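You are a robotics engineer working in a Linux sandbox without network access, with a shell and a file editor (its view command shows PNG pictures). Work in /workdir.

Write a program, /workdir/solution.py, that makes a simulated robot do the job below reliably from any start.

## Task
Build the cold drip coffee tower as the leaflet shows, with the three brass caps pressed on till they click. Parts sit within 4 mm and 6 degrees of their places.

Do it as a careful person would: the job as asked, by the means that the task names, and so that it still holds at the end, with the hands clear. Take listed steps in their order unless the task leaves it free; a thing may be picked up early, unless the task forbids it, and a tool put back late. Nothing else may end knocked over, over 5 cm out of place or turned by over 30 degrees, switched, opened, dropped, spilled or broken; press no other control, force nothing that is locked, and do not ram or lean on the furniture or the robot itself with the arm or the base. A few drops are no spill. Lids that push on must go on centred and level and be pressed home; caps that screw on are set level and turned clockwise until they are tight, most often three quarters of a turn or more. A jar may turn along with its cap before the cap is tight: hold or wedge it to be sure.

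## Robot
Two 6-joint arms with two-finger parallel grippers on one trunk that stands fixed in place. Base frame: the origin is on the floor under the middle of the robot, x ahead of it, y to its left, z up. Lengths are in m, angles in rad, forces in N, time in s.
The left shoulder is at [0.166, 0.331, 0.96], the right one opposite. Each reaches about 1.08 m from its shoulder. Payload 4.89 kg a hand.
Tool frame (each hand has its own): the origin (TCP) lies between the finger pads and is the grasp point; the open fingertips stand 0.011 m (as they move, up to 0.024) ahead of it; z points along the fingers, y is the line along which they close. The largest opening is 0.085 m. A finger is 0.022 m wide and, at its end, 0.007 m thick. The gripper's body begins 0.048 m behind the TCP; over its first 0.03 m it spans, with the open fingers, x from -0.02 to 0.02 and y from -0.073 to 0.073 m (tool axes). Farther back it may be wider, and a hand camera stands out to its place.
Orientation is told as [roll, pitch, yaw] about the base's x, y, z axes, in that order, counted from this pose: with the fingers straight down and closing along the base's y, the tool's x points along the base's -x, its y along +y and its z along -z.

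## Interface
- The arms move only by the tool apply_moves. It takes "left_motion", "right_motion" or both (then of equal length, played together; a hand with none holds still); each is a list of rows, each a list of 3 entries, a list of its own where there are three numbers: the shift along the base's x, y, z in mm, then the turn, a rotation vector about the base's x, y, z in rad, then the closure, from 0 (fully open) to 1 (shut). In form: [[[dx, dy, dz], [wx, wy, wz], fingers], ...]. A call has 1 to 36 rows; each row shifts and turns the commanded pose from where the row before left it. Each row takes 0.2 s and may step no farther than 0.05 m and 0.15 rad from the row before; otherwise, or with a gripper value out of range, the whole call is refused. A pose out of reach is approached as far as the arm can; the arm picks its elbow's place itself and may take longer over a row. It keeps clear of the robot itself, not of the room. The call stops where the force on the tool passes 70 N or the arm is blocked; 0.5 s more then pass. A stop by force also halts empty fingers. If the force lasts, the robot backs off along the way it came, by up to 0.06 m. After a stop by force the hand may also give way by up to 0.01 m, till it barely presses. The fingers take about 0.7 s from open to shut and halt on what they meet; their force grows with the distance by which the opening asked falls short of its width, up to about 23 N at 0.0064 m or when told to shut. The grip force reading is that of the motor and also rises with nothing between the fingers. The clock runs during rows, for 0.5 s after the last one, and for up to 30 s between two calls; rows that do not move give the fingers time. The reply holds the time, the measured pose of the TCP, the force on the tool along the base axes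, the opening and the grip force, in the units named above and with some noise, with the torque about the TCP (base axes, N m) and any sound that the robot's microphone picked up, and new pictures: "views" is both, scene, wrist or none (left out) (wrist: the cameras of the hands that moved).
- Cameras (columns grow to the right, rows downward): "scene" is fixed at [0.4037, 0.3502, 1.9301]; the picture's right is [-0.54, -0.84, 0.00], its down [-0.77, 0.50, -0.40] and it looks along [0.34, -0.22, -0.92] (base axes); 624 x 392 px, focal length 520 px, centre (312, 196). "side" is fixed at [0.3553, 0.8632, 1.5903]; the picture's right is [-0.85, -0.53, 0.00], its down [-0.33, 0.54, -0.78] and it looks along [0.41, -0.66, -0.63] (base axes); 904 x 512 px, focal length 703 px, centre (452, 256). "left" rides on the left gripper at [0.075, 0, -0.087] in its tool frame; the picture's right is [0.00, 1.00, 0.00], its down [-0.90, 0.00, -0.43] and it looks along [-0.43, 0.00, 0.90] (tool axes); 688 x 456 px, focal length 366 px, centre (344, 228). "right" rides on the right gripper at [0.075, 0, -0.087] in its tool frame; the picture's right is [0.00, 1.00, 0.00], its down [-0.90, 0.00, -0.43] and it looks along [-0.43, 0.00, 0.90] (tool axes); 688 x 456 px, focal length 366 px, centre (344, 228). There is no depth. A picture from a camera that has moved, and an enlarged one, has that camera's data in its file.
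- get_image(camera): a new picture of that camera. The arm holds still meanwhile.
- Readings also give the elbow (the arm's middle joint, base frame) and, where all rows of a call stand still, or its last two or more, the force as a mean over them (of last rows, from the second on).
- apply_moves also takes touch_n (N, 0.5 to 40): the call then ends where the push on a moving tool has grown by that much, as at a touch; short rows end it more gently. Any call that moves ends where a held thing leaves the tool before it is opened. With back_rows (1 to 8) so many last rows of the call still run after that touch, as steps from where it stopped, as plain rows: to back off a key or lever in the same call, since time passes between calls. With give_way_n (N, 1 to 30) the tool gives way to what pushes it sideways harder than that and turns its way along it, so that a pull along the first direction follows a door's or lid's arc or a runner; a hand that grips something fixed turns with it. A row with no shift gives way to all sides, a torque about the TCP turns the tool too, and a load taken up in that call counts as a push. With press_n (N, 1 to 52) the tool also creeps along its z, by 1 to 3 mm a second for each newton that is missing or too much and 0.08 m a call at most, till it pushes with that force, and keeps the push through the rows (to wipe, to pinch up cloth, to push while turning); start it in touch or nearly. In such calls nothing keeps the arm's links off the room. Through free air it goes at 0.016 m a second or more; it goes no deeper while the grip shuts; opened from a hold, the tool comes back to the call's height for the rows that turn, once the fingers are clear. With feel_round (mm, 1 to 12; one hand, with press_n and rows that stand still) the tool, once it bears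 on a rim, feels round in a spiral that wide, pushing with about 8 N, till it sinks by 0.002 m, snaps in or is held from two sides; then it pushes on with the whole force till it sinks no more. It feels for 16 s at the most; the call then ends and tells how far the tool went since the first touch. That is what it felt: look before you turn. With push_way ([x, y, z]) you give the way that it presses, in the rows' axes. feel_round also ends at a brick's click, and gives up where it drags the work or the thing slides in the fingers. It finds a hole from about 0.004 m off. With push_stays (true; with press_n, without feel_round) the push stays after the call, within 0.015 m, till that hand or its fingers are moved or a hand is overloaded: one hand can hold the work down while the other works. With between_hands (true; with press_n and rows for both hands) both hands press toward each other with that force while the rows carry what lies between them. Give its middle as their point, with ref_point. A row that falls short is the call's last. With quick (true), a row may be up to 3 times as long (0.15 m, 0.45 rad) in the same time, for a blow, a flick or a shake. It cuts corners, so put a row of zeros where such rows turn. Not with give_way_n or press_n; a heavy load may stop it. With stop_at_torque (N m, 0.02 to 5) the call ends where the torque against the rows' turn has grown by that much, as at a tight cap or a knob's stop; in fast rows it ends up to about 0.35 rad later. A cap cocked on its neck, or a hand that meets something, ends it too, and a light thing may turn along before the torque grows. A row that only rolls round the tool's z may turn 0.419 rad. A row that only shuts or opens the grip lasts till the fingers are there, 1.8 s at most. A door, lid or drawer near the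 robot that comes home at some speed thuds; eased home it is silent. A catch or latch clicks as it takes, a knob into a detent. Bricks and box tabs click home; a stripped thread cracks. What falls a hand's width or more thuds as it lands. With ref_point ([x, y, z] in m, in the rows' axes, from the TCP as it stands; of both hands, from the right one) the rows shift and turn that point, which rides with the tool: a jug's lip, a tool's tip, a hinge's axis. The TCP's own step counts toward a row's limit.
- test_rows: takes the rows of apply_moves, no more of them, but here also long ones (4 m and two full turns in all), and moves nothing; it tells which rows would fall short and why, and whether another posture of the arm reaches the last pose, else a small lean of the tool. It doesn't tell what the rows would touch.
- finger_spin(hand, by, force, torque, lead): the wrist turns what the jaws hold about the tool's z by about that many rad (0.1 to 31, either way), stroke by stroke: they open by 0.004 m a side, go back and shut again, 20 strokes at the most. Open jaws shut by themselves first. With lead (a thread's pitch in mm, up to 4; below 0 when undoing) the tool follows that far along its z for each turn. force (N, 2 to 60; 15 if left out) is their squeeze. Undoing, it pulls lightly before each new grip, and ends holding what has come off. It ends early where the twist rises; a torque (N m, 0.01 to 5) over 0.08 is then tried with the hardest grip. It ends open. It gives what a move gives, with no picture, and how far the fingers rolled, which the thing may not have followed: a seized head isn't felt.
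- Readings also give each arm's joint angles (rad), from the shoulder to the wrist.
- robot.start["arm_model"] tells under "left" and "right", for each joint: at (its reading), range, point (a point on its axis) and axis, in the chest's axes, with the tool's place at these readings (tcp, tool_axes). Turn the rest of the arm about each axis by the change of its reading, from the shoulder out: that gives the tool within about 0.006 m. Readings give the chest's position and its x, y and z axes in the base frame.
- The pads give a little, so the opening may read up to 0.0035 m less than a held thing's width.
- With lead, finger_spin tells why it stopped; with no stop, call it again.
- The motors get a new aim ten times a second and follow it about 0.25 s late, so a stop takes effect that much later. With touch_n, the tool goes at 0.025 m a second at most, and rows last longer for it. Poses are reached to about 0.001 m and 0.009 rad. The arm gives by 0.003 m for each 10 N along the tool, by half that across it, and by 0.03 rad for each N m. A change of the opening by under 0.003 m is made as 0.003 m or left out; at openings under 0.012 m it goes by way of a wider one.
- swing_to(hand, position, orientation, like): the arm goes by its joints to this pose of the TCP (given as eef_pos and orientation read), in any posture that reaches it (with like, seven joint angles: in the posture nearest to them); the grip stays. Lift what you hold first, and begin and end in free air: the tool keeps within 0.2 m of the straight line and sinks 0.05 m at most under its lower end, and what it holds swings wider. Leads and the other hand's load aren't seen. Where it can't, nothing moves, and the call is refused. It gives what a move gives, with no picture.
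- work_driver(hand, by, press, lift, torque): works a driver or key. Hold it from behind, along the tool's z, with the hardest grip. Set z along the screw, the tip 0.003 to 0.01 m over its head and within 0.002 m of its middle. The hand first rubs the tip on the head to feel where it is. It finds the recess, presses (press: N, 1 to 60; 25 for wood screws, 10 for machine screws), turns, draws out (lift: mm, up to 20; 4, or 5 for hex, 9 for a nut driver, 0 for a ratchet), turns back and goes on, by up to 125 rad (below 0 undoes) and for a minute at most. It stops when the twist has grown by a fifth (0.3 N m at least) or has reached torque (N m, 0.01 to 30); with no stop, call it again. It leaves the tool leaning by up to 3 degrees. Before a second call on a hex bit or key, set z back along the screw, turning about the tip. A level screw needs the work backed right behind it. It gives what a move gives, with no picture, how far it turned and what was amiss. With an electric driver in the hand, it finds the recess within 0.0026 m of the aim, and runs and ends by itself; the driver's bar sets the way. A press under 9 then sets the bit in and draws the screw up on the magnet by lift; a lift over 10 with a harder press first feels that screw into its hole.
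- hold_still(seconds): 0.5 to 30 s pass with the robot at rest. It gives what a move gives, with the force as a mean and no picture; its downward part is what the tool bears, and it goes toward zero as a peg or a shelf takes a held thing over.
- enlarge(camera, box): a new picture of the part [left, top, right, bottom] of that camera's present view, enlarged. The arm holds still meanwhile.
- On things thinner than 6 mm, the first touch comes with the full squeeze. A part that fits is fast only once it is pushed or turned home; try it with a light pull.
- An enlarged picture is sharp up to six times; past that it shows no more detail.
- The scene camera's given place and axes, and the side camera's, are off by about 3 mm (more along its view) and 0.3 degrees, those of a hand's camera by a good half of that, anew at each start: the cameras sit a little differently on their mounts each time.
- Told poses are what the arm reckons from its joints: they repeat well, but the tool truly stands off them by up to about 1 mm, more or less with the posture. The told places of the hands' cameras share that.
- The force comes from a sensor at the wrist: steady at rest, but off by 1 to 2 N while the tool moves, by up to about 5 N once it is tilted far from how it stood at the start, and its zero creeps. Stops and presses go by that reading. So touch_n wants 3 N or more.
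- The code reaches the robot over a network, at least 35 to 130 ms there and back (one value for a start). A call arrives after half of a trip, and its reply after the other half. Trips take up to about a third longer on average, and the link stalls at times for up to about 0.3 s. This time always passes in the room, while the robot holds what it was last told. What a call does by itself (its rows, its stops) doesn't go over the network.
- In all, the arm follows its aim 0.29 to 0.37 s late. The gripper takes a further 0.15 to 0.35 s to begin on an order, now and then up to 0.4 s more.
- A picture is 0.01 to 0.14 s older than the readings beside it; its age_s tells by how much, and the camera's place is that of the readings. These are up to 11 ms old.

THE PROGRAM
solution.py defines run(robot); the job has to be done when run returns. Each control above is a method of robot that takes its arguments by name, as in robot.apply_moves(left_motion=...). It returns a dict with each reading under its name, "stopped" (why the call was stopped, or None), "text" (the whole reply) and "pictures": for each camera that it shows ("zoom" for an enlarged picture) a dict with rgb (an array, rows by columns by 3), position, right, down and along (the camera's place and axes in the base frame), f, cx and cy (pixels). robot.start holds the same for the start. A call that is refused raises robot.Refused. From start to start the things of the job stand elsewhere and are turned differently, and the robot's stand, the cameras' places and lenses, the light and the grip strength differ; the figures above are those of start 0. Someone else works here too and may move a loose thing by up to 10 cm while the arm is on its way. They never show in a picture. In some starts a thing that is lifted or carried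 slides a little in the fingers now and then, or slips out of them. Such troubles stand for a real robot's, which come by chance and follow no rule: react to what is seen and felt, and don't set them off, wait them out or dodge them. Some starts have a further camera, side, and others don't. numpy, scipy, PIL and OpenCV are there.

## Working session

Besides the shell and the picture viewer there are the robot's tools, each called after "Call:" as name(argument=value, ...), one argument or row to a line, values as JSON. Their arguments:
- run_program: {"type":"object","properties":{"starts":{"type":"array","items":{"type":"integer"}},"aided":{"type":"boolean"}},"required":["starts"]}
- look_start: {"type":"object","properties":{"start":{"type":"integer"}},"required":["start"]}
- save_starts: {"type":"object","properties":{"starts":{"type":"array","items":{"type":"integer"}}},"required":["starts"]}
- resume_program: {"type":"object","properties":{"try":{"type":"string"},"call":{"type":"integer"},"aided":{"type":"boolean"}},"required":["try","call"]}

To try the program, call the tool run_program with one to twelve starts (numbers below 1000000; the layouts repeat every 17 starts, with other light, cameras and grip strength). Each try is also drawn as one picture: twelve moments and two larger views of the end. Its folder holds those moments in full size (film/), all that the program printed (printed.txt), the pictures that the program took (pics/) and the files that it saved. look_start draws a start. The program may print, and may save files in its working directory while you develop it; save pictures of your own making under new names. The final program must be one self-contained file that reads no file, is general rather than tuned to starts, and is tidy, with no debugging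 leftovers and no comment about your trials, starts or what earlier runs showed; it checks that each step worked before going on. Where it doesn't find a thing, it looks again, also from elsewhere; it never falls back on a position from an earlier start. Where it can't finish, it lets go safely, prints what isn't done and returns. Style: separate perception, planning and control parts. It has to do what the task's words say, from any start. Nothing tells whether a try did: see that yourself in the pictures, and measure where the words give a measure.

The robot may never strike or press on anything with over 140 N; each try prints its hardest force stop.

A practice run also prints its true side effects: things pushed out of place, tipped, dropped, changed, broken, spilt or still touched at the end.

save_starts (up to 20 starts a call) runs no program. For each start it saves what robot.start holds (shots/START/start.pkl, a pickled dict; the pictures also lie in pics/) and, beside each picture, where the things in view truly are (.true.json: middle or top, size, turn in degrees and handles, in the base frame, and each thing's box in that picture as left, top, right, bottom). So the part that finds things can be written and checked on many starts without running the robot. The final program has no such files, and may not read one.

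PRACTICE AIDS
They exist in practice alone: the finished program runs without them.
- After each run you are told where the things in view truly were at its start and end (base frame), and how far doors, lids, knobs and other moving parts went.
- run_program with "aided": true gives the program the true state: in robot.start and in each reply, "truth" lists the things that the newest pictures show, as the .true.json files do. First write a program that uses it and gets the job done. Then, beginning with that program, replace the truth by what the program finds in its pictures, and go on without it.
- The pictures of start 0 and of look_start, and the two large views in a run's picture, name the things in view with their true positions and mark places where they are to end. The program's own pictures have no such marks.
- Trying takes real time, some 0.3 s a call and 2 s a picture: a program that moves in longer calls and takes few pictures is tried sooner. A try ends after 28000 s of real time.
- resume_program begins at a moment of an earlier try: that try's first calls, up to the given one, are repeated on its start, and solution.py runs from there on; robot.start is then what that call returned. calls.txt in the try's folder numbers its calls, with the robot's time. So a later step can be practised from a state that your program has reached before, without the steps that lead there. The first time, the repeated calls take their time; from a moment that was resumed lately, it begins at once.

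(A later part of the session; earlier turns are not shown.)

View /tmp/o.png

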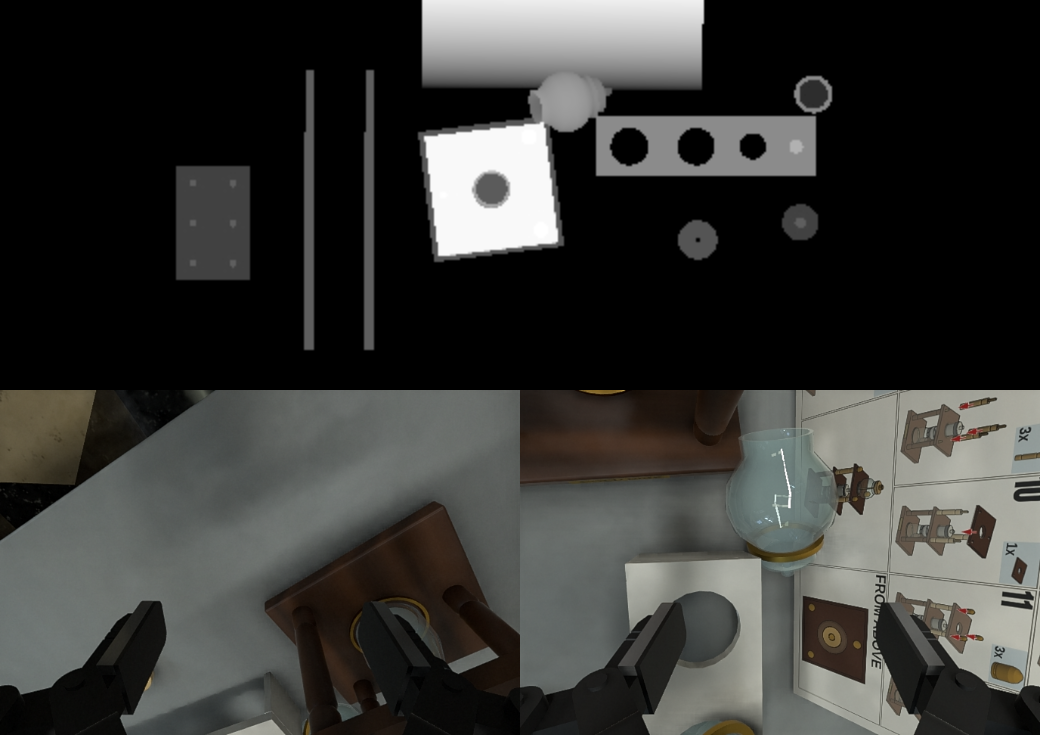

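```bash
cd /workdir; ls; wc -l src/*.py
```

```text
dev
pics
runs
shots
solution.py
src
start0
   103 src/a_geometry.py
   375 src/b_shapes.py
   137 src/c_robot_model.py
   291 src/d_perception.py
   348 src/e_finding.py
   334 src/e_hunting.py
   476 src/f_planning.py
   169 src/g_control.py
   460 src/h_job.py
  2693 total
```

```bash
cd /workdir; cat src/h_job.py
```

```text
def pointing_down(x, y, z, tilt=0.0):
    return frame((x, y, z)) @ turn(-Y * tilt) @ frame(rotation=FINGERS_DOWN)


WAITING = {"left": pointing_down(0.45, 0.6, 1.1), "right": pointing_down(0.45, -0.6, 1.1)}
OVERVIEWS = [{"left": pointing_down(0.7, 0.46, 1.08), "right": pointing_down(0.7, -0.42, 1.08)},
             {"left": pointing_down(0.72, 0.2, 1.08), "right": pointing_down(0.72, -0.16, 1.08)},
             {"left": pointing_down(0.85, 0.22, 1.08, 0.15), "right": pointing_down(0.87, -0.4, 1.06, 0.15)},
             {"left": pointing_down(0.6, 0.36, 1.02, 0.5), "right": pointing_down(0.62, -0.26, 1.0, 0.55)}]


class Pilot:
    """Leads the arms through free air, round all that is known."""

    def __init__(self, body, world):
        self.body, self.world = body, world

    def withdraw(self, hand):
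        if apart(self.body.tool(hand), WAITING[hand]) > 20 * MM:
            self.travel(Arm(hand), Arm(hand).joints(WAITING[hand][None])[0], self.body.opening(hand))

    def reach(self, arm, tool, opening, load=None):
        """Brings a hand to a pose, with the other arm out of its way."""
        self.withdraw(HANDS[arm.hand == HANDS[0]])
        self.travel(arm, arm.joints(tool[None])[0], opening, load)

    def travel(self, arm, joints, opening, load=None):
        present = self.body.arm(arm.hand)
        if present != arm:
            self.travel(present, present.threshold, self.body.opening(arm.hand))
            self.body.swing(arm)
        if load:
            skin = carry(inverse(load.hold), load.thing.shape.skin)
            router = Router(arm, self.world.without(load.thing), opening, skin)
        else:
            router = Router(arm, self.world.things + self.world.lost, opening)
            self.body.set_fingers(arm.hand, opening)
        corners = router.route(self.body.joints(arm.hand), joints)
        if corners is None:
            raise NoWay(f"no free way for the {arm.hand} hand")
        self.body.travel(arm, corners, 0.5 if load else 1.0)

    def look_at(self, points, distances=(0.26, 0.32), arms=ARMS, former_eyes=()):
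        """A view of the points from wherever they show best; None if they can't be seen."""
        for arm, joints in plan_looks(self.world, points, distances, arms, former_eyes)[:4]:
            try:
                self.reach(arm, arm.poses(joints[None])[0], FULL_OPENING)
            except NoWay:
                continue
            return self.body.look(arm.hand)[0]
        return None


# ============================================================================
# The job
# ============================================================================

class Scout:
    """Keeps the world model true: finds the things, and checks that they are where they are thought to be."""

    MOST_LOOKS = 40

    def __init__(self, pilot):
        self.pilot, self.body, self.world = pilot, pilot.body, pilot.world

    def survey(self):
        """Calibrates the cameras and finds the whole kit."""
        body, shots = self.body, {hand: [] for hand in HANDS}
        for hand in HANDS if self.world.things else ():
            self.pilot.withdraw(hand)
        for poses in [WAITING] + OVERVIEWS:
            body.go({hand: straight(body.tool(hand), poses[hand]) for hand in HANDS})
            if poses is WAITING:
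                overview = body.overlook()
            for hand in HANDS:
                shots[hand].append(body.look(hand))
        views = []
        for hand in HANDS:
            body.mounts[hand] = calibrate_mount([view for view, _ in shots[hand][:3]])
            own = [view.taken_from(tool @ body.mounts[hand], view.blockers) for view, tool in shots[hand][1:]]
            body.greys[hand] = table_grey(own, TABLE_HEIGHT)
            for view in own:
                view.grey = body.greys[hand]
            views += own
        overview.grey = body.greys["scene"] = table_grey([overview], TABLE_HEIGHT)
        self.find_kit(views, [overview])

    def look_at_thing(self, thing, former_eyes=()):
        distances = np.array([0.15, 0.2, 0.28]) + thing.shape.radius
        return self.pilot.look_at(all_points([thing]), distances, former_eyes=former_eyes)

    def find_kit(self, views, far_views):
        """Looks into the views, then at doubtful sightings and at unseen places, till nothing is missing."""
        world, hopes, checked = self.world, Hopes(Terrain([])), []
        for _ in range(self.MOST_LOOKS):
            finder = Finder(world, views, far_views, checked)
            doubtful = [sighting.thing for kind in world.missing() for sighting in finder.find(kind)]
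            if not world.missing():
                return
            unchecked = [thing for thing in doubtful if not finder.was_checked(thing)]
            if unchecked:
                checked.append(unchecked[0].middle)
                view = self.look_at_thing(unchecked[0])
            else:
                view = self.pilot.look_at(hopes.next_places(views, world.things))
            views += [view] * bool(view)
        raise Hopeless(f"not found: {', '.join(world.missing())}")

    def recover(self, lost):
        """Looks at unseen places and at whatever might be the lost thing, till it is found."""
        known = [thing for thing in self.world.things if not (lost.kind == "base" and thing.placed)]
        hunt, views = Hunt(lost.kind, known), []
        hopes = Hopes(hunt.terrain, [lost])
        for count in range(self.MOST_LOOKS):
            suspect = hunt.suspect(max(1.5 - 0.1 * count, 0.9))
            view = self.look_at_thing(*suspect) if suspect else self.pilot.look_at(hopes.next_places(views, known))
            if view:
                views.append(view)
                hunt.add(view)
                found = hunt.catch()
                if found:
                    self.world.lost.remove(lost)
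                    self.world.things.append(found)
                    return
        raise Hopeless(f"the {lost.kind} is nowhere to be seen")

    def verify(self, thing, view=None):
        """Refines a thing's pose from the view or from a look of its own, and gives it up as lost if it isn't there."""
        for look in (lambda: view, lambda: self.look_at_thing(thing)):
            view = look()
            if view:
                fit = EdgeFitter([thing], [view], self.world.without(thing)).fit(resting(thing, 1.5))
                if fit.support > 0.3 and fit.seen > 12:
                    thing.pose = fit.motion @ thing.pose
                    return
        if view and fit.seen > 12:
            self.world.lose(thing)
            raise Trouble(f"the {thing.kind} isn't in its place")


class Handler:
    """Picks things up and puts them down."""

    # Where a part that doesn't go in is tried next (mm): along the camera's view, which tells least, and across it.
    PROBES = [(0, 0), (0, 0), (3, 0), (-3, 0), (0, 3), (0, -3), (6, 0), (-6, 0), (4, 4), (-4, -4), (4, -4), (-4, 4)]

    def __init__(self, scout):
        self.scout, self.pilot, self.body, self.world = scout, scout.pilot, scout.body, scout.world
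        self.load, self.replans = None, 0

    # --- Picking up

    def pick(self, thing, transfer):
        """Takes a thing up; False if it lies otherwise than the transfer was planned for."""
        access, hand, planned = transfer.pick, transfer.arm.hand, thing.pose
        start, others = shifted(access.tool, access.empty_way), self.world.without(thing)
        hidden = access.leeway and in_sight((start @ CAMERA_MOUNT)[:3, 3], all_points([thing]), others).mean() < 0.35
        view = self.scout.look_at_thing(thing) if hidden else None
        self.pilot.reach(transfer.arm, start, access.opening)
        sighting = confirm(thing, [view or self.body.look(hand)[0]], others)
        if sighting.merit < 0.5 and sighting.support < 0.55:
            self.world.lose(thing)
            raise Trouble(f"the {thing.kind} isn't where it was")
        shift, thing.pose = sighting.thing.middle - thing.middle, sighting.thing.pose
        turned, fussy = norm(turn_between(planned, thing.pose)) / DEG, self.replans < 2
        if norm(shift) > (1.5 if access.leeway and fussy else 5) * MM or turned > (8 if fussy else 22):
            self.replans += 1
            return False
        self.replans = 0
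        tool = thing.pose @ inverse(planned) @ access.tool if turned < 8 else shifted(access.tool, shift)
        self.body.move(hand, shifted(tool, 0.8 * access.empty_way))
        try:
            self.body.feel_along(hand, tool, 18 if access.leeway else 7)
            self.grasp(thing, transfer, sighting.support)
        except Trouble:
            self.let_go(hand, access.opening, shifted(tool, access.empty_way))
            self.world.lose(thing)
            raise
        lifted = shifted(thing.pose, access.loaded_way)
        self.body.move(hand, lifted @ self.load.hold, 0.35)
        self.inspect_load()
        if lifted[2, 3] - thing.position[2] > 3 * MM:
            self.body.move(hand, shifted(self.body.tool(hand), Z * (lifted[2, 3] - thing.position[2])), 0.35)
        return True

    def grasp(self, thing, transfer, support):
        """Shuts the fingers on a thing whose edges have shown with this support."""
        hand, meant = transfer.arm.hand, transfer.pick.meant
        view, tool = self.body.look(hand)
        fit = EdgeFitter([thing], [view], self.world.without(thing)).fit(resting(thing, 1.2))
        if fit.seen > 12 and fit.support < 0.45 * support:
            raise Trouble(f"the {thing.kind} isn't between the fingers")
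        self.body.set_fingers(hand, 0)
        if abs(self.body.opening(hand) - transfer.grip.width + 1 * MM) > 4 * MM:
            raise Trouble(f"the fingers didn't shut on the {thing.kind} as they should")
        # The pads square the thing up; only its offsets within their plane remain.
        seen, contact = inverse(tool) @ fit.motion @ thing.pose, Z * 10 * MM
        twist = np.r_[carry(seen @ inverse(meant), contact) - contact, turn_between(meant, seen)] * [1, 0, 1, 0, 1, 0]
        hold = inverse(twisted(meant, twist, contact))
        illusion = fit_illusion(thing.moved(fit.motion), view, self.world.without(thing))
        thing.pose = tool @ inverse(hold)
        self.load = Load(thing, transfer.arm, transfer.grip, hold, illusion.support, illusion.motion[:3, 3] @ tool[:3, :3])

    def holds(self):
        return self.body.opening(self.load.arm.hand) > 2.5 * MM and not self.body.slipped

    def inspect_load(self):
        """Measures how the thing sits in the hand; gives the view and the tool's pose in the thing's frame."""
        load, thing = self.load, self.load.thing
        view, tool = self.body.look(load.arm.hand)
        if not self.holds():
            raise Trouble(f"the {thing.kind} slipped out of the hand")
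        illusion = tool[:3, :3] @ load.illusion
        thing.pose = shifted(tool @ inverse(load.hold), illusion)
        opening = self.body.opening(load.arm.hand)
        fit, slid = fit_in_hand(thing, tool, opening, view, self.world.without(thing), load.support)
        thing.pose = shifted(fit.motion @ thing.pose, -illusion)
        load.in_doubt = fit.support < (0.3 if abs(opening - load.grip.width) < 5 * MM else 0.6) * load.support
        if load.in_doubt:
            raise Trouble(f"it doesn't show how the {thing.kind} sits in the hand")
        hold = inverse(thing.pose) @ tool
        if slid:
            if apart(hold, load.hold) > 2 * MM or norm(turn_between(hold, load.hold)) > 2 * DEG:
                load.grip = Grip(hold, opening + 0.5 * MM)
            load.hold, load.support = hold, fit.support
        return view, hold

    # --- Putting down

    def let_go(self, hand, opening, clear):
        self.body.set_fingers(hand, opening)
        self.body.move(hand, clear, 0.4)

    def aligned(self, target, hold):
        """The tool's pose, turned no more than needed, that brings the held thing to the target."""
        if self.load.thing.kind != "plate":
            off = inverse(target) @ self.body.tool(self.load.arm.hand) @ inverse(hold)
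            target = target @ turn(Z * np.arctan2(off[1, 0] - off[0, 1], off[0, 0] + off[1, 1]))
        return target @ hold

    def lower(self, tool, depth, force=5):
        """Lowers the hand to the tool's pose till it touches; tells how far above that pose it stopped."""
        hand = self.load.arm.hand
        heights = [self.body.tool(hand)[2, 3] - tool[2, 3]]
        while heights[-1] > -7 * MM:
            delicate = heights[-1] < 7 * MM or heights[-1] > depth - 6 * MM
            heights.append(heights[-1] - (1.3 if delicate else 4) * MM)
        self.body.follow({hand: [shifted(tool, Z * height) for height in heights]}, touch_n=force)
        if not self.holds():
            raise Trouble(f"the {self.load.thing.kind} slipped out of the hand")
        return self.body.tool(hand)[2, 3] - tool[2, 3]

    def insert(self, aim, depth):
        """Lowers the held thing into its place, which `aim` finds in a view; gives the pose that it was aimed at."""
        hand = self.load.arm.hand
        for along, across in np.array(self.PROBES) * MM:
            for _ in range(3):
                view, hold = self.inspect_load()
                target = aim(view)
                tool = self.aligned(target, hold)
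                tool = shifted(tool, along * unit(np.cross(tool[:3, 1], Z)) + across * tool[:3, 1])
                way = shifted(tool, Z * (depth + 6 * MM))
                far = norm((way - self.body.tool(hand))[:2, 3]) > 7 * MM or norm(turn_between(way, self.body.tool(hand))) > 5 * DEG
                self.body.move(hand, shifted(way, Z * 6 * MM * far), 0.3)
                if not far:
                    break
            height = self.lower(tool, depth)
            if 2.5 * MM < height < depth - 6 * MM:
                height = self.lower(tool, depth, 10)
            if height < max(4 * MM, depth - 8 * MM):
                return tool @ inverse(hold)
            self.body.move(hand, shifted(self.body.tool(hand), Z * (depth + 10 * MM - height)), 0.3)
        raise Trouble(f"the {self.load.thing.kind} doesn't go in")

    def press_home(self):
        """Presses the held cap down, ever harder, till it is heard to click; tells whether it was."""
        for force in (18, 26, 34, 40):
            if not self.body.clicked:
                self.body.press_down(self.load.arm.hand, force)
        return self.body.clicked

    def seat(self, target, depth, aim=None):
        """Takes the held thing into its place; gives the hand's access and the thing's pose there."""
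        load, thing = self.load, self.load.thing
        access = plan_putting(load, target, depth, self.world.without(thing))
        if not access:
            raise Trouble(f"the {thing.kind} can't be put there as it is held")
        self.pilot.reach(load.arm, shifted(access.tool, access.loaded_way), load.grip.width, load)
        self.body.sounds.clear()
        return access, self.insert(aim or (lambda view: target), depth)

    def leave(self, access, pose):
        """Lets the seated thing go, and checks that it stays."""
        thing, hand = self.load.thing, self.load.arm.hand
        thing.pose, self.load = pose, None
        self.let_go(hand, access.opening, shifted(self.body.tool(hand), access.empty_way))
        self.scout.verify(thing, self.body.look(hand)[0])

    def put(self, target, depth):
        self.leave(*self.seat(target, depth))

    def empty_hand(self):
        """Puts a thing that is still held aside, or gives one up as lost that has fallen."""
        load, thing, hand = self.load, self.load.thing, self.load.arm.hand
        others = self.world.without(thing)
        self.body.stand(hand, 4)
        if self.holds():
            tipped = (table_places(thing.kind, lean, others) for lean in (0, 90, 55))
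            for pose, depth in itertools.chain(parking_places(thing.kind, others), *tipped):
                if not load.in_doubt and plan_putting(load, pose, depth, others):
                    return self.put(pose, depth)
            self.set_down_anyhow()
        tool = self.body.tool(hand)
        opening, way = plan_leaving(load, tool, others)
        thing.pose, self.load = tool @ inverse(load.hold), None
        self.world.lose(thing)
        self.let_go(hand, opening, shifted(tool, way))

    def set_down_anyhow(self):
        """Lowers the held thing onto a free place till it or the hand touches."""
        load, hand = self.load, self.load.arm.hand
        for spot in free_spots(load.thing.kind, self.world.without(load.thing), 5):
            tool = frame(spot + 0.17 * Z, self.body.tool(hand)[:3, :3])
            if not np.isnan(load.arm.joints(np.array([tool, shifted(tool, -0.16 * Z)]))).any():
                self.pilot.reach(load.arm, tool, load.grip.width, load)
                self.body.follow({hand: straight(tool, shifted(tool, -0.16 * Z), 0.12)}, touch_n=5)
                return


class Job:
    """Follows the leaflet, and takes stock after whatever goes wrong."""

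    MOST_ATTEMPTS = 18

    def __init__(self, robot):
        self.body, self.world = Body(robot), World()
        self.pilot = Pilot(self.body, self.world)
        self.scout = Scout(self.pilot)
        self.handler = Handler(self.scout)
        self.built, self.steps, self.clicked = {}, leaflet_steps(Thing("base", np.eye(4))), set()

    def aim(self, step, view):
        """The step's target as a view of the hand shows it."""
        whole, bearers = fit_bearers(step, self.built, view, self.world.things)
        if whole.seen > 40 and whole.support < 0.15:
            raise Trouble("the tower isn't where it was")
        return step.target(bearers)

    def check_storey(self, arms=ARMS):
        """Looks at the parts that have been built in since the last plate."""
        parts = list(itertools.takewhile(lambda part: part.kind not in ("plate", "base"), reversed(self.built.values())))
        tops = np.vstack([carry(part.pose, circle(5 * MM, part.shape.high[2], 4)) for part in parts])
        view = self.pilot.look_at(tops, (0.24, 0.3), arms)
        for part in parts:
            self.scout.verify(part, view)

    def sits(self, step, thing, target):
        """Whether a part that was given up as lost is in its place after all."""
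        if step.kind == "cap":
            return step in self.clicked and apart(thing.pose, target) < 10 * MM
        askew = norm(turn_between(thing.pose, target)) if step.kind == "plate" else lean_of(thing.pose)
        return apart(thing.pose, target) < 3 * MM and askew < 2.5 * DEG

    def fit_part(self, step):
        """Brings a part one transfer nearer to its place in the tower."""
        target, depth = step.target(self.built), step.depth * MM
        thing = min(self.world.all(step.kind, placed=False),
                    key=lambda each: (apart(each.pose, target) > 40 * MM, each.middle[0]))
        if self.sits(step, thing, target):
            thing.placed, self.built[step.name] = True, thing
            return
        plan = plan_transfers(thing, self.world.without(thing), target, depth)
        transfer = plan[0] if plan else plan_righting(thing, self.world.without(thing))
        if not transfer:
            self.world.lose(thing)
            raise Trouble(f"no way to get at the {step.kind}")
        if len(plan) == 1 and step.kind == "plate":
            self.check_storey([transfer.arm])
        if not self.handler.pick(thing, transfer):
            return
        if len(plan) != 1:
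            self.handler.put(transfer.target, transfer.depth)
            return
        access, pose = self.handler.seat(target, depth, partial(self.aim, step))
        if step.kind == "cap" and self.handler.press_home():
            self.clicked.add(step)
        thing.placed, self.built[step.name] = True, thing
        self.handler.leave(access, pose)

    def clear_the_way(self):
        """Parks the parts that would be hard to get at once the tower has grown."""
        built, loose = dict(self.built), [thing for thing in self.world.things if not thing.placed]
        for step in self.steps_left():
            target = step.target(built)
            thing = min((each for each in loose if each.kind == step.kind), key=lambda each: each.middle[0])
            loose.remove(thing)
            later = loose + list(built.values())
            if norm((thing.middle - built["base"].middle)[:2]) < 0.3 and step.kind != "plate":
                cost = pick_cost(thing, later)
                if cost > GOOD_TRANSFER - 1 and pick_cost(thing, self.world.without(thing)) < cost - 1:
                    for _ in range(3):
                        plan = plan_transfers(thing, self.world.without(thing), target, step.depth * MM, later)
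                        if plan and self.handler.pick(thing, plan[0]):
                            self.handler.put(plan[0].target, plan[0].depth)
                            break
            built[step.name] = Thing(step.kind, target)

    def steps_left(self):
        return [step for step in self.steps if step.name not in self.built]

    def take_stock(self):
        """Empties the hand, finds what is missing, and strikes what has left the tower off the list."""
        if self.handler.load:
            self.handler.empty_hand()
            for base in self.world.all("base"):
                self.scout.verify(base)
        while self.world.lost:
            self.scout.recover(self.world.lost[-1])
        if self.world.missing():
            self.scout.survey()
        base, former = self.world.all("base")[0], self.built.get("base")
        self.built = {name: part for name, part in self.built.items() if part in self.world.things}
        if base is not former:
            for part in self.built.values():
                part.pose = base.pose @ inverse(former.pose) @ part.pose
            base.placed, self.built, self.steps = True, {"base": base, **self.built}, leaflet_steps(base)

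    def build(self):
        attempts = Counter()
        while attempts[len(self.built)] < self.MOST_ATTEMPTS:
            attempts[len(self.built)] += 1
            try:
                self.take_stock()
                if not self.steps_left():
                    return self.check_storey()
                if self.steps_left()[0] is self.steps[2]:
                    self.clear_the_way()
                self.fit_part(self.steps_left()[0])
            except Trouble as trouble:
                print(f"Setback: {trouble}")
        raise Hopeless("too many setbacks")

    def finish(self):
        """Puts down what is still held, and takes the hands clear."""
        for action in [self.handler.empty_hand] * bool(self.handler.load) + [partial(self.pilot.withdraw, hand) for hand in HANDS]:
            try:
                action()
            except Trouble as trouble:
                print(f"Setback: {trouble}")


def run(robot):
    job = Job(robot)
    try:
        job.build()
    except Hopeless as reason:
        print(f"Giving up: {reason}.  Not done: {', '.join(step.name for step in job.steps_left()) or 'the check'}.")
    job.finish()
```

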